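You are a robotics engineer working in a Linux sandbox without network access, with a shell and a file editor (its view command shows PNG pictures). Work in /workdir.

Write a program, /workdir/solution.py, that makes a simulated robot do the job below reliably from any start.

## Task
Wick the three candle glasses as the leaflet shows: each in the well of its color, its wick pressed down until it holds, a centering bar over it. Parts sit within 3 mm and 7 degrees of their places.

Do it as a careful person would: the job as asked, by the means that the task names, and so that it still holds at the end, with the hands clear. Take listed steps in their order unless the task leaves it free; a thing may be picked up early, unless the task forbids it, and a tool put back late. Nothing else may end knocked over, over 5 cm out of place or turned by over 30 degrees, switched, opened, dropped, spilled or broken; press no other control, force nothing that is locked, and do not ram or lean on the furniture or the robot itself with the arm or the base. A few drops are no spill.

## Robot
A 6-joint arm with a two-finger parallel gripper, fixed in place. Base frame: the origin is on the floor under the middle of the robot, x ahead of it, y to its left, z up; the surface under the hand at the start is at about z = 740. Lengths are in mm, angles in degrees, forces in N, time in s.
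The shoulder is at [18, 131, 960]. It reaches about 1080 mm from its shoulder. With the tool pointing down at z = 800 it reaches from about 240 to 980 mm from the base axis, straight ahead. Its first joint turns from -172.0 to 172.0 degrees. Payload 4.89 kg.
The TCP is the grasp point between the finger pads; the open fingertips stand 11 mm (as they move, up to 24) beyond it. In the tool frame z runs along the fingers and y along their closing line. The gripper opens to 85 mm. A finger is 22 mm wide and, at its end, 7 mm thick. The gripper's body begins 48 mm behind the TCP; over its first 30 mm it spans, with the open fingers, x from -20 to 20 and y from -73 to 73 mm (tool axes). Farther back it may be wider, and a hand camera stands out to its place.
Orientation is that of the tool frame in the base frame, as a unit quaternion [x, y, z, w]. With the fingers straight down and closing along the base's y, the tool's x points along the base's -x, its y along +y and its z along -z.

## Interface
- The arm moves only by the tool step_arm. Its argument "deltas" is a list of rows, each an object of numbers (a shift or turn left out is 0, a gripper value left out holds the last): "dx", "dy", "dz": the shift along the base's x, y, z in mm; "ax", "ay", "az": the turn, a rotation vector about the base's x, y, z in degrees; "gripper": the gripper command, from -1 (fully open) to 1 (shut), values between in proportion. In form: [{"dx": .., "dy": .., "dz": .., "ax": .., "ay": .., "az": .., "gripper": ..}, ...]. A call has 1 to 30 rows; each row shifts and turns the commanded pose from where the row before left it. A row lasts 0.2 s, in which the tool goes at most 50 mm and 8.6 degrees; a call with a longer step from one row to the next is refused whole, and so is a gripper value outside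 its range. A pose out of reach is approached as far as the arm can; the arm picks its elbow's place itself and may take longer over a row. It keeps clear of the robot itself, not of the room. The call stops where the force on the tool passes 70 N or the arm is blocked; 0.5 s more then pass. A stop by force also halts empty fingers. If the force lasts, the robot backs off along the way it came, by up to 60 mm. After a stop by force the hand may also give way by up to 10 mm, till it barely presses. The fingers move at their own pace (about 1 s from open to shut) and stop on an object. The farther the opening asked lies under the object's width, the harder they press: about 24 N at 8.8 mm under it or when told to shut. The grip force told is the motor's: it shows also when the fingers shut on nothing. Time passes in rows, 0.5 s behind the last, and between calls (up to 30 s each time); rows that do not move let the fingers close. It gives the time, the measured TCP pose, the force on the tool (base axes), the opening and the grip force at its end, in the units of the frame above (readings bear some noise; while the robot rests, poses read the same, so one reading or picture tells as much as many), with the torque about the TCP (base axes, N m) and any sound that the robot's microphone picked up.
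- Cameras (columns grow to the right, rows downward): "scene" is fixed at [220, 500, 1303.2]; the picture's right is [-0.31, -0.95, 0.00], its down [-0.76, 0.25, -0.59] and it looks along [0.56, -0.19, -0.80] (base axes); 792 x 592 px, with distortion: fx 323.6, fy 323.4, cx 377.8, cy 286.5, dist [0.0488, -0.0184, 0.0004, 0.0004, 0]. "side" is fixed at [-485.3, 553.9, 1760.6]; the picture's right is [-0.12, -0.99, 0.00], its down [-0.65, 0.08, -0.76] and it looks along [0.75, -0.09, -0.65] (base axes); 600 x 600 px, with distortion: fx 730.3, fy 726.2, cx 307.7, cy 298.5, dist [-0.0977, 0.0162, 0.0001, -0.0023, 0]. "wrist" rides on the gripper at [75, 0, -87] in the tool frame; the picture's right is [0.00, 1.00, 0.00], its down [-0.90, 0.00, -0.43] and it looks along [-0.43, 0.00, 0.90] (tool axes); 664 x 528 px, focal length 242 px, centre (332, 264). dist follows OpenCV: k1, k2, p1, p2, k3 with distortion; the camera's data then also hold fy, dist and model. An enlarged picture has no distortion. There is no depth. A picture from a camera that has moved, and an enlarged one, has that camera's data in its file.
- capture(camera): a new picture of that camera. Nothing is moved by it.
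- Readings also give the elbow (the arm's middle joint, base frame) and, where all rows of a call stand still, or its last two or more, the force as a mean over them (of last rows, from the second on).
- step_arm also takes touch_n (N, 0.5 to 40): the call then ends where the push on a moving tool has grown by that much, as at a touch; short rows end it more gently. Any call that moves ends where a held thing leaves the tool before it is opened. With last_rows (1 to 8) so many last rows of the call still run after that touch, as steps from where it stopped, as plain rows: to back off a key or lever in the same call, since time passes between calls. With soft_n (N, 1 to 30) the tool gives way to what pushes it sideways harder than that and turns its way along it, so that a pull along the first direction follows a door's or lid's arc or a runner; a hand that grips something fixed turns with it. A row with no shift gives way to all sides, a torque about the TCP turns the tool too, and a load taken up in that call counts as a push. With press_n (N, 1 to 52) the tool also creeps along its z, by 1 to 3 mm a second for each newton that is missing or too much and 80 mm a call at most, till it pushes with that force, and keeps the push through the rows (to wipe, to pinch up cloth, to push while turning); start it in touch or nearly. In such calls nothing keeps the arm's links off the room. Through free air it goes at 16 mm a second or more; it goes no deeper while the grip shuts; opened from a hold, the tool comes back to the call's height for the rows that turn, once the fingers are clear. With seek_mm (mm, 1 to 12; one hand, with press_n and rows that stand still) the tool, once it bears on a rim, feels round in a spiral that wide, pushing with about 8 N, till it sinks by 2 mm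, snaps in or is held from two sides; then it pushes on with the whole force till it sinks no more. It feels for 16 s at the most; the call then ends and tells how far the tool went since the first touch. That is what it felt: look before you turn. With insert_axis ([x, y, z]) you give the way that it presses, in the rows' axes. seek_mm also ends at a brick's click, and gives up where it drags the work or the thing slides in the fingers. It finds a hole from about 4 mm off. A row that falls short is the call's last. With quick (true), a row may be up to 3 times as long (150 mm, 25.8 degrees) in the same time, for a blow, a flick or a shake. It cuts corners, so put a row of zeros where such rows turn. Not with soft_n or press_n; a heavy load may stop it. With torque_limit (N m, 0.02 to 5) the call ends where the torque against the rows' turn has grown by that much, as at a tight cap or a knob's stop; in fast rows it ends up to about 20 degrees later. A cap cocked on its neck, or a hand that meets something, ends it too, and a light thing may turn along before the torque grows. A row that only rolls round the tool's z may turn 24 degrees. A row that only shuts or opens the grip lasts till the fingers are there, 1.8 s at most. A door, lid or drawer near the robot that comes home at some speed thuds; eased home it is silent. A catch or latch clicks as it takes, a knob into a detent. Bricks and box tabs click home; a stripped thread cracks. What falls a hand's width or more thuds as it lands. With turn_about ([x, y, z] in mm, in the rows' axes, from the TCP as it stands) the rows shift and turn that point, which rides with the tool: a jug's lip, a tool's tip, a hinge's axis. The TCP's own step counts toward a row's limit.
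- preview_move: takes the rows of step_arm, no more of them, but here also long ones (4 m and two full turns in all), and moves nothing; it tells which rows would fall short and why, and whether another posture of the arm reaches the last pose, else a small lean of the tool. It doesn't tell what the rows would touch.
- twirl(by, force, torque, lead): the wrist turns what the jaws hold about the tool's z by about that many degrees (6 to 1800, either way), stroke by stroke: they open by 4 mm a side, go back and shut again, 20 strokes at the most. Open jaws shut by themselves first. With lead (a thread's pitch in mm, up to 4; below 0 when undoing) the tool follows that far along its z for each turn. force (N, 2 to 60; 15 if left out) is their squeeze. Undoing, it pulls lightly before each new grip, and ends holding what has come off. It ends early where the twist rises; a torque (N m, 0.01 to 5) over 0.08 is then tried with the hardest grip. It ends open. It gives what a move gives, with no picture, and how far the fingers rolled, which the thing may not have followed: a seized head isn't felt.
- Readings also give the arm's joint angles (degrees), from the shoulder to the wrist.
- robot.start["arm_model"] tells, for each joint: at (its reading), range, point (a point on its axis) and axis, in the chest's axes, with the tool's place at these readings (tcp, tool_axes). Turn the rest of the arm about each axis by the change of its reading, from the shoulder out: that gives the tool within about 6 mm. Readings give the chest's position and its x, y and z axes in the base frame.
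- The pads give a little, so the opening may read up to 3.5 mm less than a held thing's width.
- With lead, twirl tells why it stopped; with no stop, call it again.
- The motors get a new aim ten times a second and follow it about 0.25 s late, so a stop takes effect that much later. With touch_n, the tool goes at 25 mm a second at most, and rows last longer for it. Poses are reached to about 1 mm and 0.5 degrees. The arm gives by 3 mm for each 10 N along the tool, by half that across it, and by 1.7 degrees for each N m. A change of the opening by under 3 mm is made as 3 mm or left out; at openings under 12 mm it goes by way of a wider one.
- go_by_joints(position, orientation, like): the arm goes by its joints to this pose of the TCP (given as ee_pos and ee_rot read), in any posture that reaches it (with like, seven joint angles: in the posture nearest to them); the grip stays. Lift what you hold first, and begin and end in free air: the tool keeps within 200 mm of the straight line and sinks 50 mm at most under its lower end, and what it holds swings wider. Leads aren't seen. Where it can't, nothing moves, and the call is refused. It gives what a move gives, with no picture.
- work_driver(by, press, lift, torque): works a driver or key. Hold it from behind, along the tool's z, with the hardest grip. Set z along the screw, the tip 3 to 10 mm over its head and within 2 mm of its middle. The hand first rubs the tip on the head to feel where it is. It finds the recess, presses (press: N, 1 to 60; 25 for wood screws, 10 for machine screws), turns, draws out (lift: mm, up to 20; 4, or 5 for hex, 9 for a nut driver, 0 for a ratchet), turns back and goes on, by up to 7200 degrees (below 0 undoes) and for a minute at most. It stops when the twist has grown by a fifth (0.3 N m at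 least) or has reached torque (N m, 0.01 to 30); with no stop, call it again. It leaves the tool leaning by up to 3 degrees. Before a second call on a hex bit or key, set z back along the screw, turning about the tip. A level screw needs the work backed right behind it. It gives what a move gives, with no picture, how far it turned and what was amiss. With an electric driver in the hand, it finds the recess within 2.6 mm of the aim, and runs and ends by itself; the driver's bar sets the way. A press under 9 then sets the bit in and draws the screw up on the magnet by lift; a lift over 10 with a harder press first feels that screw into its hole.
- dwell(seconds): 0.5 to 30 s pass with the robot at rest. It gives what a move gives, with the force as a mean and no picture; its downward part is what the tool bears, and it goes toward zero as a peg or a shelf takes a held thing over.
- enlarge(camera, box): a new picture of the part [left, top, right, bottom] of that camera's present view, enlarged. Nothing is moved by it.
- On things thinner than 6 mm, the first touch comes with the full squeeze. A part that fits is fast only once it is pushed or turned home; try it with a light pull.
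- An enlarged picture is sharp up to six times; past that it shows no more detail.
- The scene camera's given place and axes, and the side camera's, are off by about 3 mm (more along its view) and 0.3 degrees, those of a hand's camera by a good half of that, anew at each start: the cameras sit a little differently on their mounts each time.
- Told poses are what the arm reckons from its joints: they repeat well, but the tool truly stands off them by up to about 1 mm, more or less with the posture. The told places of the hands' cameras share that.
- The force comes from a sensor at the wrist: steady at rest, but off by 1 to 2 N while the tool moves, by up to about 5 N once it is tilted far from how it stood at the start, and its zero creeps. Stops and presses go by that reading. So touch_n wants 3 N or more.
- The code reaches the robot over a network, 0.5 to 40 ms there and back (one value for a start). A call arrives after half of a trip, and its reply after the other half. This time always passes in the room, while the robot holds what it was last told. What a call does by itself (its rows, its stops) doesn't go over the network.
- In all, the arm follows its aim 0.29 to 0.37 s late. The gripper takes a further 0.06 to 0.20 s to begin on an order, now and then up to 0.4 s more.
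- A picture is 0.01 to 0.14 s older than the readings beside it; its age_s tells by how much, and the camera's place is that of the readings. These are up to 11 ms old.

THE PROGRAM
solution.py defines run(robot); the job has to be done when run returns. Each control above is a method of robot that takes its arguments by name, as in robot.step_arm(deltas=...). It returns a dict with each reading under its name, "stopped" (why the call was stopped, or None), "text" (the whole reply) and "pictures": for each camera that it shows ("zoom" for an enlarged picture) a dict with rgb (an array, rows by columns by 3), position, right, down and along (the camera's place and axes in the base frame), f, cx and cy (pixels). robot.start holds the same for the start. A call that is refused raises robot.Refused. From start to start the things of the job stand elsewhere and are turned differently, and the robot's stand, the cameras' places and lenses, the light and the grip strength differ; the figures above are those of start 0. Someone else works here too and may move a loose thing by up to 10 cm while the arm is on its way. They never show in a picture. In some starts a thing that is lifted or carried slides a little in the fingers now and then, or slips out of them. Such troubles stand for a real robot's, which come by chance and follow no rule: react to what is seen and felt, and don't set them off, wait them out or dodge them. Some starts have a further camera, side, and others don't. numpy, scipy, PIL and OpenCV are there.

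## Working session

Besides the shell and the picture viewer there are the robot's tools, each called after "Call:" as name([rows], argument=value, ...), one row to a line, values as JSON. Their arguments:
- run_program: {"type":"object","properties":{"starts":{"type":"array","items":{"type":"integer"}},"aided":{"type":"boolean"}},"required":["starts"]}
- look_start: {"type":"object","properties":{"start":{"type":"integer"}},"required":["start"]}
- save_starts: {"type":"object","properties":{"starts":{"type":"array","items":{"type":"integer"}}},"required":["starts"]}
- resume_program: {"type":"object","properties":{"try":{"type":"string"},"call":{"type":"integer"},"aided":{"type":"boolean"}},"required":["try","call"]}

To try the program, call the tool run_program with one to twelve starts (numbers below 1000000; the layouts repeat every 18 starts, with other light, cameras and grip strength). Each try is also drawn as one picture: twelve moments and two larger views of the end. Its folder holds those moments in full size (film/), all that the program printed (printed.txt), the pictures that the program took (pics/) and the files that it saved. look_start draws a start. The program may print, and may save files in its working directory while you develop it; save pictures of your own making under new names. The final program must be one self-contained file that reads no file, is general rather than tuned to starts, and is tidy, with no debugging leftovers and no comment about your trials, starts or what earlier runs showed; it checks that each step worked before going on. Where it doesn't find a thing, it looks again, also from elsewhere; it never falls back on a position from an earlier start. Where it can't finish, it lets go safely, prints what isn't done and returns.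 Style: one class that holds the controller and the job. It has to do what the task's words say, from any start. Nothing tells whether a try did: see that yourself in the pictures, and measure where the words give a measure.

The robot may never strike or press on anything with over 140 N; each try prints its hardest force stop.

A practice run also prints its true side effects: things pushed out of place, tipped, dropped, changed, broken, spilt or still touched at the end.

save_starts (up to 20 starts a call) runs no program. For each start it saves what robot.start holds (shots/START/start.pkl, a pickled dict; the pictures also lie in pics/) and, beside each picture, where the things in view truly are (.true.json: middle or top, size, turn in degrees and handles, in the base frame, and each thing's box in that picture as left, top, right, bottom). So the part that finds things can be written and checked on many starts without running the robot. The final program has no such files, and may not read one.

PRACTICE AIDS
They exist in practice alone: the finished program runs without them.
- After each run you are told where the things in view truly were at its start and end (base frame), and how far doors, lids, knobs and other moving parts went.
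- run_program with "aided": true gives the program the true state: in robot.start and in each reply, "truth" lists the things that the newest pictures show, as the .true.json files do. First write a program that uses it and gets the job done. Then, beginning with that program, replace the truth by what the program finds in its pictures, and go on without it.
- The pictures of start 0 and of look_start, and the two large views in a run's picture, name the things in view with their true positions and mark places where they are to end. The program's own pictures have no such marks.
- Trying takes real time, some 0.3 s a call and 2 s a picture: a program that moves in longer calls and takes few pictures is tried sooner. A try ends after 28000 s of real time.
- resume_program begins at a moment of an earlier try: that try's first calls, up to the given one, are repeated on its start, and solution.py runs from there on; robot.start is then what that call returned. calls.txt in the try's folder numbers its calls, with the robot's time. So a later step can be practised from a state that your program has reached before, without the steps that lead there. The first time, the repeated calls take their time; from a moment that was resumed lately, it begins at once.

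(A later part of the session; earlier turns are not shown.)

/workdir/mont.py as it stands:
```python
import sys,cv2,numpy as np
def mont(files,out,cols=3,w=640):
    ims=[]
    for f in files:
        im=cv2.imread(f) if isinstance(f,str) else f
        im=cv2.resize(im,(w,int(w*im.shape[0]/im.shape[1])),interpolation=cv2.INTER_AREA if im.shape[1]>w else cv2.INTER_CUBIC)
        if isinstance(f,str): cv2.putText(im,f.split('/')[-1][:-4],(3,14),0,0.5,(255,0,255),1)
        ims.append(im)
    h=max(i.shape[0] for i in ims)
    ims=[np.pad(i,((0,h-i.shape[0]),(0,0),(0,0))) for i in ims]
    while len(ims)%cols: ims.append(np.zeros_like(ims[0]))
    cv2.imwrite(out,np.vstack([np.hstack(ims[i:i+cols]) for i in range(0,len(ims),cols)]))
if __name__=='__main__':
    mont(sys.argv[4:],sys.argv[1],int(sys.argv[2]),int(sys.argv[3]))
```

View /workdir/m.png

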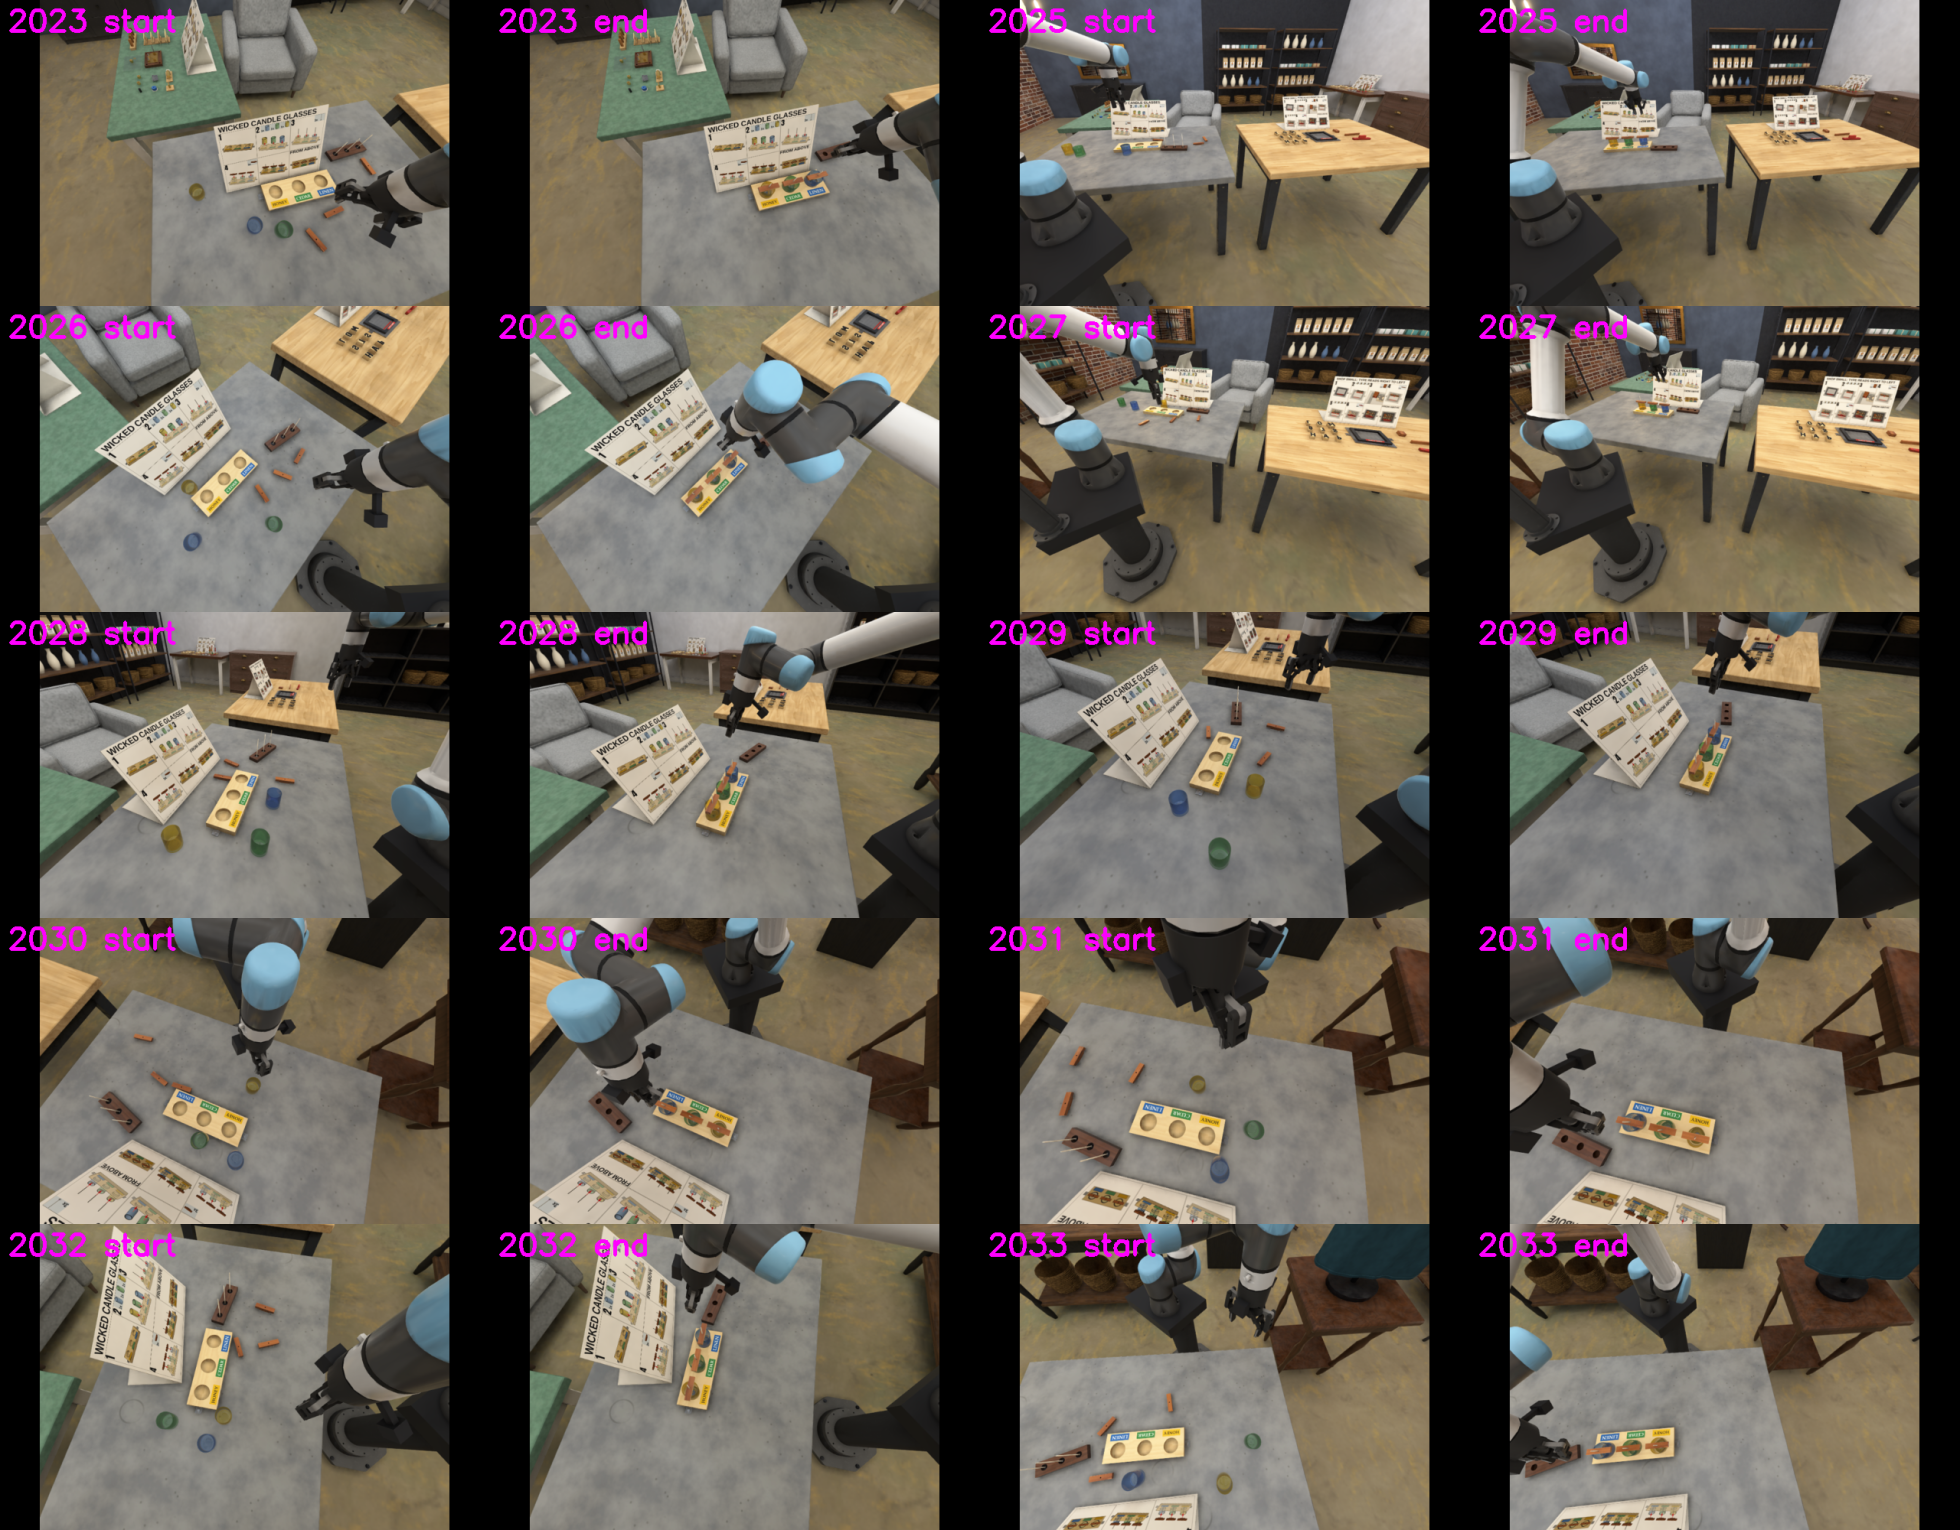

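```bash
cd /workdir && md5sum solution.py final_v2.py && wc -l solution.py && ls && cat dev/ends.py
```

```text
9658d2d289072b1cf09654434f6770c4  solution.py
9658d2d289072b1cf09654434f6770c4  final_v2.py
1426 solution.py
__pycache__
chk.py
dev
ev.sh
final_v1.py
final_v2.py
m.png
m2.png
m_a.png
m_b.png
m_c.png
mk.sh
mki.sh
mont.py
pics
runs
shots
solution.py
src
src_v1
src_v2
src_v3
src_v4
src_v5
src_v6
start0
summ.py
import sys,glob,cv2,numpy as np
sys.path.insert(0,'/workdir')
from mont import mont
ims=[]
for d in sorted(glob.glob('/workdir/runs/'+sys.argv[1]+'*')):
    fs=sorted(glob.glob(d+'/film/*.png'))
    for f in (fs[0],fs[-1]):
        im=cv2.imread(f); cv2.putText(im,d.split('start')[1]+(' start' if f==fs[0] else ' end'),(10,40),0,1.3,(255,0,255),3); ims.append(im)
mont(ims,'/workdir/m.png',4,490)
```

Call:
run_program(starts=[2016,2017,2018,2019,2020,2021,2022,2024,2041,2047], aided=false)

```text
start 2016: the program ran to its end; ended at 762 s after 433 calls; force stops 0; side effects: none; picture: runs/039_start2016/film.png
truly, at the start (base frame, mm): yellow candle glass middle [329.0, 716.0, 773.0], turned 140.0 degrees; green candle glass middle [611.0, 672.0, 773.0], turned -148.0 degrees; blue candle glass middle [546.0, 777.0, 773.0], turned -178.0 degrees; centering bar middle [421.0, 625.0, 747.0], turned -30.0 degrees; centering bar middle [531.0, 289.0, 747.0], turned -51.0 degrees; centering bar middle [927.0, 460.0, 747.0], turned -167.0 degrees; candle wick middle [777.0, 408.0, 801.0], turned -73.0 degrees; candle wick middle [795.0, 351.0, 801.0], turned -73.0 degrees; candle wick middle [813.0, 294.0, 801.0], turned -73.0 degrees
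truly, at the end (base frame, mm): yellow candle glass middle [516.0, 657.0, 781.0], turned 122.0 degrees; green candle glass middle [587.0, 587.0, 781.0], turned 173.0 degrees; blue candle glass middle [658.0, 516.0, 781.0], turned 146.0 degrees; centering bar middle [516.0, 658.0, 817.0], turned -44.0 degrees; centering bar middle [587.0, 587.0, 817.0], turned -45.0 degrees; centering bar middle [658.0, 516.0, 817.0], turned 135.0 degrees; candle wick middle [516.0, 657.0, 810.0], turned -46.0 degrees; candle wick middle [587.0, 587.0, 810.0], turned -55.0 degrees; candle wick middle [658.0, 516.0, 810.0], turned -37.0 degrees; wicking leaflet middle [793.0, 770.0, 873.0], turned -46.0 degrees; wick stand middle [795.0, 351.0, 749.0], turned -73.0 degrees
All three glasses are wicked.

start 2017: the program ran to its end; ended at 735 s after 413 calls; force stops 0; side effects: none; picture: runs/039_start2017/film.png
truly, at the start (base frame, mm): yellow candle glass middle [337.0, 737.0, 773.0], turned -48.0 degrees; green candle glass middle [401.0, 848.0, 773.0], turned -152.0 degrees; blue candle glass middle [581.0, 634.0, 773.0], turned 145.0 degrees; centering bar middle [604.0, 287.0, 747.0], turned 135.0 degrees; centering bar middle [453.0, 479.0, 747.0], turned 109.0 degrees; centering bar middle [726.0, 513.0, 747.0], turned 150.0 degrees; candle wick middle [775.0, 382.0, 801.0], turned -45.0 degrees; candle wick middle [817.0, 340.0, 801.0], turned -45.0 degrees; candle wick middle [860.0, 298.0, 801.0], turned -45.0 degrees
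truly, at the end (base frame, mm): yellow candle glass middle [481.0, 622.0, 781.0], turned -66.0 degrees; green candle glass middle [551.0, 551.0, 781.0], turned -132.0 degrees; blue candle glass middle [622.0, 480.0, 781.0], turned 101.0 degrees; centering bar middle [622.0, 480.0, 817.0], turned 135.0 degrees; centering bar middle [481.0, 623.0, 817.0], turned 135.0 degrees; centering bar middle [552.0, 551.0, 817.0], turned 135.0 degrees; candle wick middle [481.0, 622.0, 810.0], turned -21.0 degrees; candle wick middle [551.0, 551.0, 810.0], turned -33.0 degrees; candle wick middle [622.0, 480.0, 810.0], turned -36.0 degrees; wicking leaflet middle [771.0, 714.0, 873.0], turned -45.0 degrees; wick stand middle [817.0, 340.0, 749.0], turned -45.0 degrees
All three glasses are wicked.

start 2018: the program ran to its end; ended at 678 s after 380 calls; force stops 0; side effects: none; picture: runs/039_start2018/film.png
truly, at the start (base frame, mm): yellow candle glass middle [666.0, 612.0, 773.0], turned 122.0 degrees; green candle glass middle [418.0, 626.0, 773.0], turned -93.0 degrees; blue candle glass middle [363.0, 726.0, 773.0], turned 92.0 degrees; centering bar middle [637.0, 389.0, 747.0], turned -33.0 degrees; centering bar middle [796.0, 150.0, 747.0], turned -119.0 degrees; centering bar middle [910.0, 525.0, 747.0], turned 35.0 degrees; candle wick middle [794.0, 394.0, 801.0], turned -42.0 degrees; candle wick middle [839.0, 354.0, 801.0], turned -42.0 degrees; candle wick middle [883.0, 314.0, 801.0], turned -42.0 degrees
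truly, at the end (base frame, mm): yellow candle glass middle [552.0, 622.0, 781.0], turned 110.0 degrees; green candle glass middle [622.0, 551.0, 781.0], turned -139.0 degrees; blue candle glass middle [693.0, 480.0, 781.0], turned 37.0 degrees; centering bar middle [551.0, 623.0, 817.0], turned -45.0 degrees; centering bar middle [796.0, 150.0, 747.0], turned -119.0 degrees; centering bar middle [910.0, 525.0, 747.0], turned 35.0 degrees; candle wick middle [552.0, 622.0, 810.0], turned -27.0 degrees; candle wick middle [622.0, 551.0, 810.0], turned -30.0 degrees; candle wick middle [693.0, 480.0, 810.0], turned -42.0 degrees; wick stand middle [839.0, 354.0, 749.0], turned -42.0 degrees; wicking leaflet middle [777.0, 742.0, 873.0], turned -44.0 degrees
green bar: it cannot be reached
green bar: it cannot be reached
green bar: it cannot be reached
green bar: it cannot be reached
green bar: it cannot be reached
green bar: it cannot be reached
green bar: it cannot be reached
green bar: it cannot be reached
green bar: it cannot be reached
green bar: it cannot be reached
Stopped: the green bar could not be put in place.
Not done: green bar, blue bar.

start 2019: the program ran to its end; ended at 725 s after 424 calls; force stops 0; side effects: none; picture: runs/039_start2019/film.png
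truly, at the start (base frame, mm): yellow candle glass middle [402.0, 639.0, 773.0], turned 138.0 degrees; green candle glass middle [371.0, 448.0, 773.0], turned 134.0 degrees; blue candle glass middle [262.0, 613.0, 773.0], turned -3.0 degrees; centering bar middle [475.0, 328.0, 747.0], turned 16.0 degrees; centering bar middle [403.0, 203.0, 747.0], turned 29.0 degrees; centering bar middle [633.0, 153.0, 747.0], turned 141.0 degrees; candle wick middle [639.0, 267.0, 801.0], turned -32.0 degrees; candle wick middle [690.0, 236.0, 801.0], turned -32.0 degrees; candle wick middle [742.0, 204.0, 801.0], turned -32.0 degrees; wick stand middle [690.0, 236.0, 749.0], turned -32.0 degrees
truly, at the end (base frame, mm): yellow candle glass middle [445.0, 516.0, 781.0], turned 130.0 degrees; green candle glass middle [516.0, 445.0, 781.0], turned 103.0 degrees; blue candle glass middle [587.0, 375.0, 781.0], turned -58.0 degrees; centering bar middle [445.0, 517.0, 817.0], turned -45.0 degrees; centering bar middle [516.0, 446.0, 817.0], turned -44.0 degrees; centering bar middle [587.0, 376.0, 817.0], turned 134.0 degrees; candle wick middle [445.0, 516.0, 810.0], turned 7.0 degrees; candle wick middle [516.0, 445.0, 810.0], turned 3.0 degrees; candle wick middle [587.0, 375.0, 810.0], turned -16.0 degrees; wicking leaflet middle [712.0, 526.0, 873.0], turned -49.0 degrees; wick stand middle [690.0, 236.0, 749.0], turned -32.0 degrees
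All three glasses are wicked.

start 2020: the program ran to its end; ended at 810 s after 444 calls; force stops 0; side effects: none; picture: runs/039_start2020/film.png
truly, at the start (base frame, mm): yellow candle glass middle [417.0, 653.0, 773.0], turned -169.0 degrees; green candle glass middle [342.0, 718.0, 773.0], turned 130.0 degrees; blue candle glass middle [169.0, 653.0, 773.0], turned 171.0 degrees; centering bar middle [320.0, 419.0, 747.0], turned -154.0 degrees; centering bar middle [242.0, 363.0, 747.0], turned 118.0 degrees; centering bar middle [737.0, 505.0, 747.0], turned 112.0 degrees; candle wick middle [527.0, 381.0, 801.0], turned -56.0 degrees; candle wick middle [561.0, 331.0, 801.0], turned -56.0 degrees; candle wick middle [595.0, 281.0, 801.0], turned -56.0 degrees; wick stand middle [561.0, 331.0, 749.0], turned -56.0 degrees
truly, at the end (base frame, mm): yellow candle glass middle [339.0, 623.0, 781.0], turned -121.0 degrees; green candle glass middle [410.0, 552.0, 781.0], turned 142.0 degrees; blue candle glass middle [481.0, 481.0, 781.0], turned -177.0 degrees; centering bar middle [339.0, 623.0, 817.0], turned 136.0 degrees; centering bar middle [411.0, 552.0, 817.0], turned 135.0 degrees; centering bar middle [481.0, 482.0, 817.0], turned 135.0 degrees; candle wick middle [339.0, 623.0, 810.0], turned -13.0 degrees; candle wick middle [410.0, 552.0, 810.0], turned -24.0 degrees; candle wick middle [481.0, 481.0, 810.0], turned -31.0 degrees; wick stand middle [561.0, 331.0, 749.0], turned -56.0 degrees; wicking leaflet middle [573.0, 755.0, 873.0], turned -43.0 degrees
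All three glasses are wicked.

start 2021: the program ran to its end; ended at 753 s after 431 calls; force stops 0; side effects: none; picture: runs/039_start2021/film.png
truly, at the start (base frame, mm): yellow candle glass middle [579.0, 656.0, 773.0], turned -130.0 degrees; green candle glass middle [394.0, 732.0, 773.0], turned -101.0 degrees; blue candle glass middle [349.0, 604.0, 773.0], turned 98.0 degrees; centering bar middle [423.0, 420.0, 747.0], turned 43.0 degrees; centering bar middle [545.0, 283.0, 747.0], turned -48.0 degrees; centering bar middle [701.0, 252.0, 747.0], turned 81.0 degrees; candle wick middle [765.0, 395.0, 801.0], turned -35.0 degrees; candle wick middle [814.0, 361.0, 801.0], turned -35.0 degrees; candle wick middle [863.0, 326.0, 801.0], turned -35.0 degrees; wick stand middle [814.0, 361.0, 749.0], turned -35.0 degrees
truly, at the end (base frame, mm): yellow candle glass middle [481.0, 622.0, 781.0], turned -107.0 degrees; green candle glass middle [551.0, 552.0, 781.0], turned -143.0 degrees; blue candle glass middle [622.0, 481.0, 781.0], turned 46.0 degrees; centering bar middle [480.0, 622.0, 817.0], turned -44.0 degrees; centering bar middle [551.0, 552.0, 817.0], turned -44.0 degrees; centering bar middle [623.0, 481.0, 817.0], turned 136.0 degrees; candle wick middle [481.0, 622.0, 810.0], turned -17.0 degrees; candle wick middle [551.0, 552.0, 810.0], turned -27.0 degrees; candle wick middle [622.0, 481.0, 810.0], turned -32.0 degrees; wicking leaflet middle [730.0, 725.0, 873.0], turned -42.0 degrees; wick stand middle [814.0, 361.0, 749.0], turned -35.0 degrees
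All three glasses are wicked.

start 2022: the program ran to its end; ended at 720 s after 409 calls; force stops 0; side effects: none; picture: runs/039_start2022/film.png
truly, at the start (base frame, mm): yellow candle glass middle [298.0, 900.0, 773.0], turned 18.0 degrees; green candle glass middle [521.0, 641.0, 773.0], turned -135.0 degrees; blue candle glass middle [383.0, 732.0, 773.0], turned -77.0 degrees; centering bar middle [358.0, 538.0, 747.0], turned 112.0 degrees; centering bar middle [786.0, 313.0, 747.0], turned -20.0 degrees; centering bar middle [384.0, 352.0, 747.0], turned -13.0 degrees; candle wick middle [672.0, 512.0, 801.0], turned -66.0 degrees; candle wick middle [697.0, 457.0, 801.0], turned -66.0 degrees; candle wick middle [721.0, 402.0, 801.0], turned -66.0 degrees; wick stand middle [697.0, 457.0, 749.0], turned -66.0 degrees
truly, at the end (base frame, mm): yellow candle glass middle [445.0, 587.0, 781.0], turned -13.0 degrees; green candle glass middle [517.0, 516.0, 781.0], turned -172.0 degrees; blue candle glass middle [587.0, 445.0, 781.0], turned -79.0 degrees; centering bar middle [446.0, 587.0, 817.0], turned 135.0 degrees; centering bar middle [587.0, 446.0, 817.0], turned -45.0 degrees; centering bar middle [516.0, 516.0, 817.0], turned -45.0 degrees; candle wick middle [445.0, 587.0, 810.0], turned -63.0 degrees; candle wick middle [517.0, 516.0, 810.0], turned -57.0 degrees; candle wick middle [587.0, 445.0, 810.0], turned -59.0 degrees; wick stand middle [697.0, 457.0, 749.0], turned -66.0 degrees; wicking leaflet middle [699.0, 704.0, 873.0], turned -45.0 degrees
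All three glasses are wicked.

start 2024: the program ran to its end; ended at 757 s after 434 calls; force stops 0; side effects: none; picture: runs/039_start2024/film.png
truly, at the start (base frame, mm): yellow candle glass middle [405.0, 483.0, 773.0], turned -23.0 degrees; green candle glass middle [411.0, 658.0, 773.0], turned 51.0 degrees; blue candle glass middle [315.0, 339.0, 773.0], turned -84.0 degrees; centering bar middle [505.0, 381.0, 747.0], turned 18.0 degrees; centering bar middle [954.0, 351.0, 747.0], turned -157.0 degrees; centering bar middle [688.0, 345.0, 747.0], turned -167.0 degrees; candle wick middle [734.0, 278.0, 801.0], turned -31.0 degrees; candle wick middle [786.0, 247.0, 801.0], turned -31.0 degrees; candle wick middle [837.0, 216.0, 801.0], turned -31.0 degrees
truly, at the end (base frame, mm): yellow candle glass middle [481.0, 551.0, 781.0], turned -28.0 degrees; green candle glass middle [552.0, 481.0, 781.0], turned 64.0 degrees; blue candle glass middle [623.0, 410.0, 781.0], turned -103.0 degrees; centering bar middle [481.0, 551.0, 817.0], turned -44.0 degrees; centering bar middle [623.0, 409.0, 817.0], turned -45.0 degrees; centering bar middle [551.0, 481.0, 817.0], turned 135.0 degrees; candle wick middle [481.0, 551.0, 810.0], turned 12.0 degrees; candle wick middle [552.0, 481.0, 810.0], turned 8.0 degrees; candle wick middle [623.0, 410.0, 810.0], turned -6.0 degrees; wicking leaflet middle [780.0, 590.0, 873.0], turned -45.0 degrees; wick stand middle [786.0, 247.0, 749.0], turned -31.0 degrees
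blue bar: it cannot be reached
All three glasses are wicked.

start 2041: the program ran to its end; ended at 807 s after 458 calls; force stops 0; side effects: none; picture: runs/039_start2041/film.png
truly, at the start (base frame, mm): yellow candle glass middle [311.0, 892.0, 773.0], turned -140.0 degrees; green candle glass middle [364.0, 544.0, 773.0], turned -99.0 degrees; blue candle glass middle [321.0, 638.0, 773.0], turned 53.0 degrees; centering bar middle [402.0, 428.0, 747.0], turned 67.0 degrees; centering bar middle [805.0, 324.0, 747.0], turned 46.0 degrees; centering bar middle [531.0, 398.0, 747.0], turned 143.0 degrees; candle wick middle [788.0, 463.0, 801.0], turned -41.0 degrees; candle wick middle [833.0, 424.0, 801.0], turned -41.0 degrees; candle wick middle [878.0, 385.0, 801.0], turned -41.0 degrees
truly, at the end (base frame, mm): yellow candle glass middle [481.0, 622.0, 781.0], turned -159.0 degrees; green candle glass middle [552.0, 551.0, 781.0], turned -126.0 degrees; blue candle glass middle [622.0, 481.0, 781.0], turned 12.0 degrees; centering bar middle [552.0, 551.0, 817.0], turned 135.0 degrees; centering bar middle [622.0, 480.0, 817.0], turned -45.0 degrees; centering bar middle [481.0, 623.0, 817.0], turned 135.0 degrees; candle wick middle [481.0, 622.0, 810.0], turned -24.0 degrees; candle wick middle [552.0, 551.0, 810.0], turned -30.0 degrees; candle wick middle [622.0, 481.0, 810.0], turned -35.0 degrees; wicking leaflet middle [594.0, 714.0, 873.0], turned -45.0 degrees; wick stand middle [833.0, 423.0, 749.0], turned -41.0 degrees
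All three glasses are wicked.

start 2047: the program ran to its end; ended at 781 s after 439 calls; force stops 0; side effects: none; picture: runs/039_start2047/film.png
truly, at the start (base frame, mm): yellow candle glass middle [363.0, 363.0, 773.0], turned 145.0 degrees; green candle glass middle [224.0, 557.0, 773.0], turned -165.0 degrees; blue candle glass middle [406.0, 602.0, 773.0], turned 171.0 degrees; centering bar middle [474.0, 243.0, 747.0], turned -63.0 degrees; centering bar middle [718.0, 369.0, 747.0], turned -24.0 degrees; centering bar middle [622.0, 78.0, 747.0], turned 40.0 degrees; candle wick middle [748.0, 211.0, 801.0], turned -30.0 degrees; candle wick middle [799.0, 181.0, 801.0], turned -30.0 degrees; candle wick middle [851.0, 151.0, 801.0], turned -30.0 degrees; wick stand middle [799.0, 181.0, 749.0], turned -30.0 degrees
truly, at the end (base frame, mm): yellow candle glass middle [481.0, 481.0, 781.0], turned 171.0 degrees; green candle glass middle [551.0, 411.0, 781.0], turned 166.0 degrees; blue candle glass middle [622.0, 339.0, 781.0], turned 114.0 degrees; centering bar middle [551.0, 411.0, 817.0], turned -45.0 degrees; centering bar middle [480.0, 481.0, 817.0], turned -45.0 degrees; centering bar middle [623.0, 339.0, 817.0], turned -46.0 degrees; candle wick middle [481.0, 481.0, 810.0], turned 1.0 degrees; candle wick middle [551.0, 411.0, 810.0], turned 11.0 degrees; candle wick middle [622.0, 339.0, 810.0], turned -6.0 degrees; wicking leaflet middle [738.0, 588.0, 873.0], turned -45.0 degrees; wick stand middle [799.0, 181.0, 749.0], turned -30.0 degrees
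All three glasses are wicked.
```

View /workdir/runs/039_start2018/film.png

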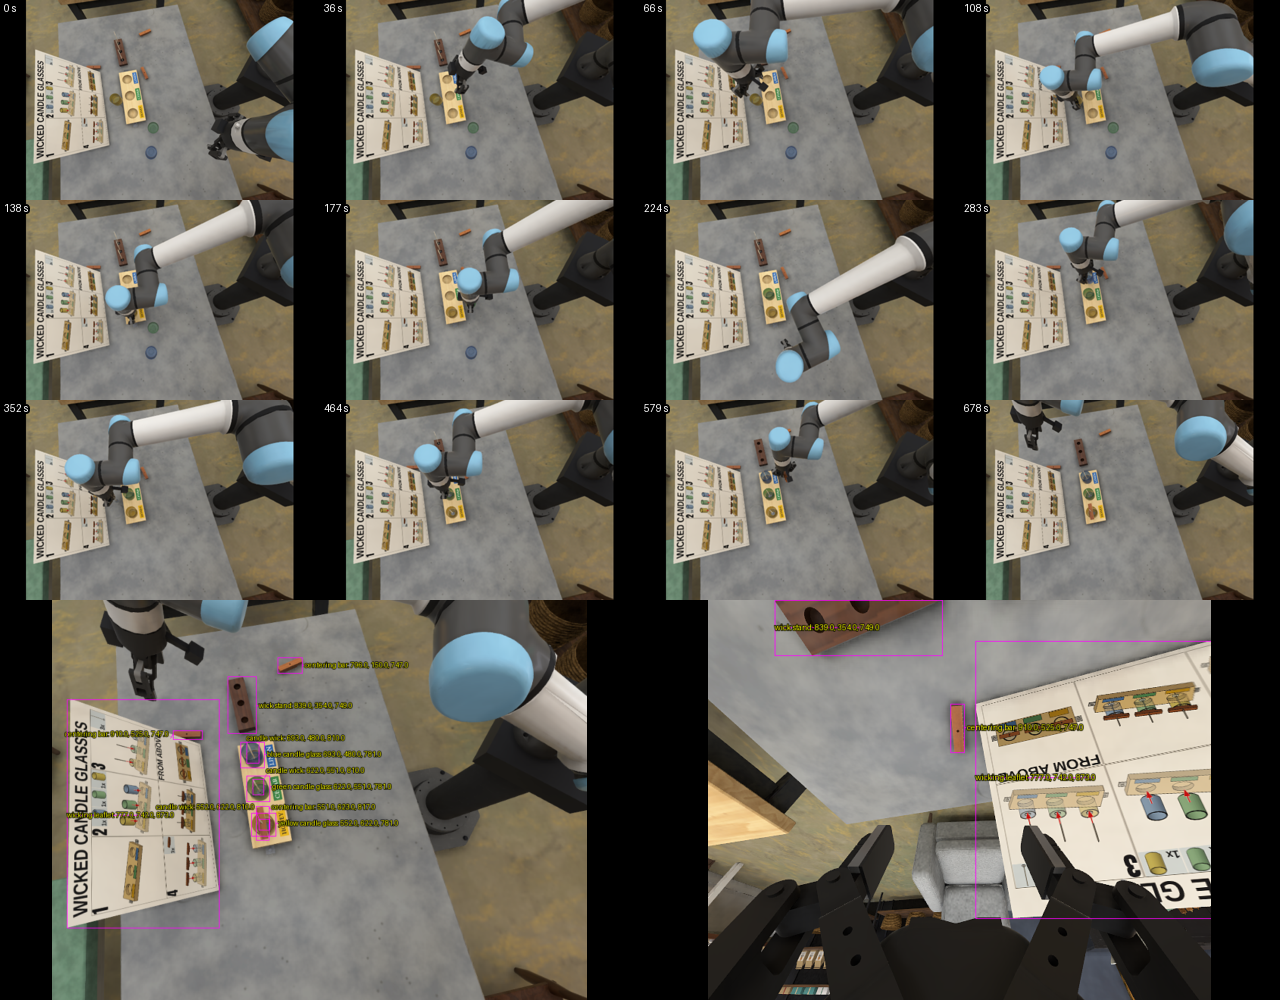

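```bash
cd /workdir && ls runs/039_start2018 && tail -n 90 runs/039_start2018/calls.txt | cut -c1-220; cat mk.sh; ls src; wc -l src/*
```

```text
calls.txt
film
film.png
pics
printed.txt
solution.py
291 541.0 s step_arm
292 542.3 s step_arm
293 543.5 s step_arm
294 544.7 s step_arm
295 546.0 s step_arm
296 547.2 s step_arm
297 548.4 s step_arm
298 549.6 s step_arm
299 550.9 s step_arm
300 552.1 s step_arm
301 553.1 s step_arm
302 554.6 s step_arm
303 556.9 s step_arm
304 557.0 s capture
305 562.6 s step_arm
306 562.6 s enlarge
307 563.9 s step_arm
308 565.1 s step_arm
309 566.4 s step_arm
310 567.6 s step_arm
311 570.8 s step_arm
312 571.9 s step_arm
313 573.1 s step_arm
314 574.3 s step_arm
315 574.4 s enlarge
316 578.8 s step_arm
317 578.8 s enlarge
318 582.3 s step_arm
319 582.3 s enlarge
320 585.7 s step_arm
321 585.8 s enlarge
322 589.1 s step_arm
323 589.1 s enlarge
324 592.1 s step_arm
325 592.1 s enlarge
326 595.2 s step_arm
327 595.2 s enlarge
328 598.9 s step_arm
329 599.0 s enlarge
330 602.3 s step_arm
331 602.3 s enlarge
332 605.7 s step_arm
333 605.8 s enlarge
334 610.1 s step_arm
335 610.1 s enlarge
336 613.3 s step_arm
337 613.4 s enlarge
338 616.1 s step_arm
339 616.1 s enlarge
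340 618.3 s step_arm
341 619.5 s step_arm
342 624.1 s step_arm
343 626.6 s step_arm
344 627.9 s step_arm
345 629.1 s step_arm
346 630.3 s step_arm
347 631.4 s step_arm
348 632.8 s step_arm
349 632.8 s enlarge
350 638.5 s step_arm
351 638.6 s capture
352 641.3 s step_arm
353 642.6 s step_arm
354 642.6 s capture
355 645.4 s step_arm
356 646.7 s step_arm
357 646.7 s capture
358 649.3 s step_arm
359 650.5 s step_arm
360 650.6 s capture
361 653.1 s step_arm
362 654.5 s step_arm
363 654.5 s capture
364 657.0 s step_arm
365 658.4 s step_arm
366 658.4 s capture
367 661.0 s step_arm
368 662.2 s step_arm
369 662.2 s capture
370 664.8 s step_arm
371 666.1 s step_arm
372 666.2 s capture
373 668.7 s step_arm
374 670.1 s step_arm
375 670.1 s capture
376 672.8 s step_arm
377 674.1 s step_arm
378 674.1 s capture
379 676.8 s step_arm
380 678.2 s step_arm
#!/bin/sh
cd /workdir; cat src/p*.py > solution.py; [ "$1" = final ] || cat dev/debug.py >> solution.py; python3 -m py_compile solution.py
p0_head.py
p1_job.py
p2_geom.py
p3_see.py
p4_move.py
p5_boxes.py
p9_tail.py
   71 src/p0_head.py
  383 src/p1_job.py
  115 src/p2_geom.py
  527 src/p3_see.py
  314 src/p4_move.py
   12 src/p5_boxes.py
    4 src/p9_tail.py
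 1426 total
```

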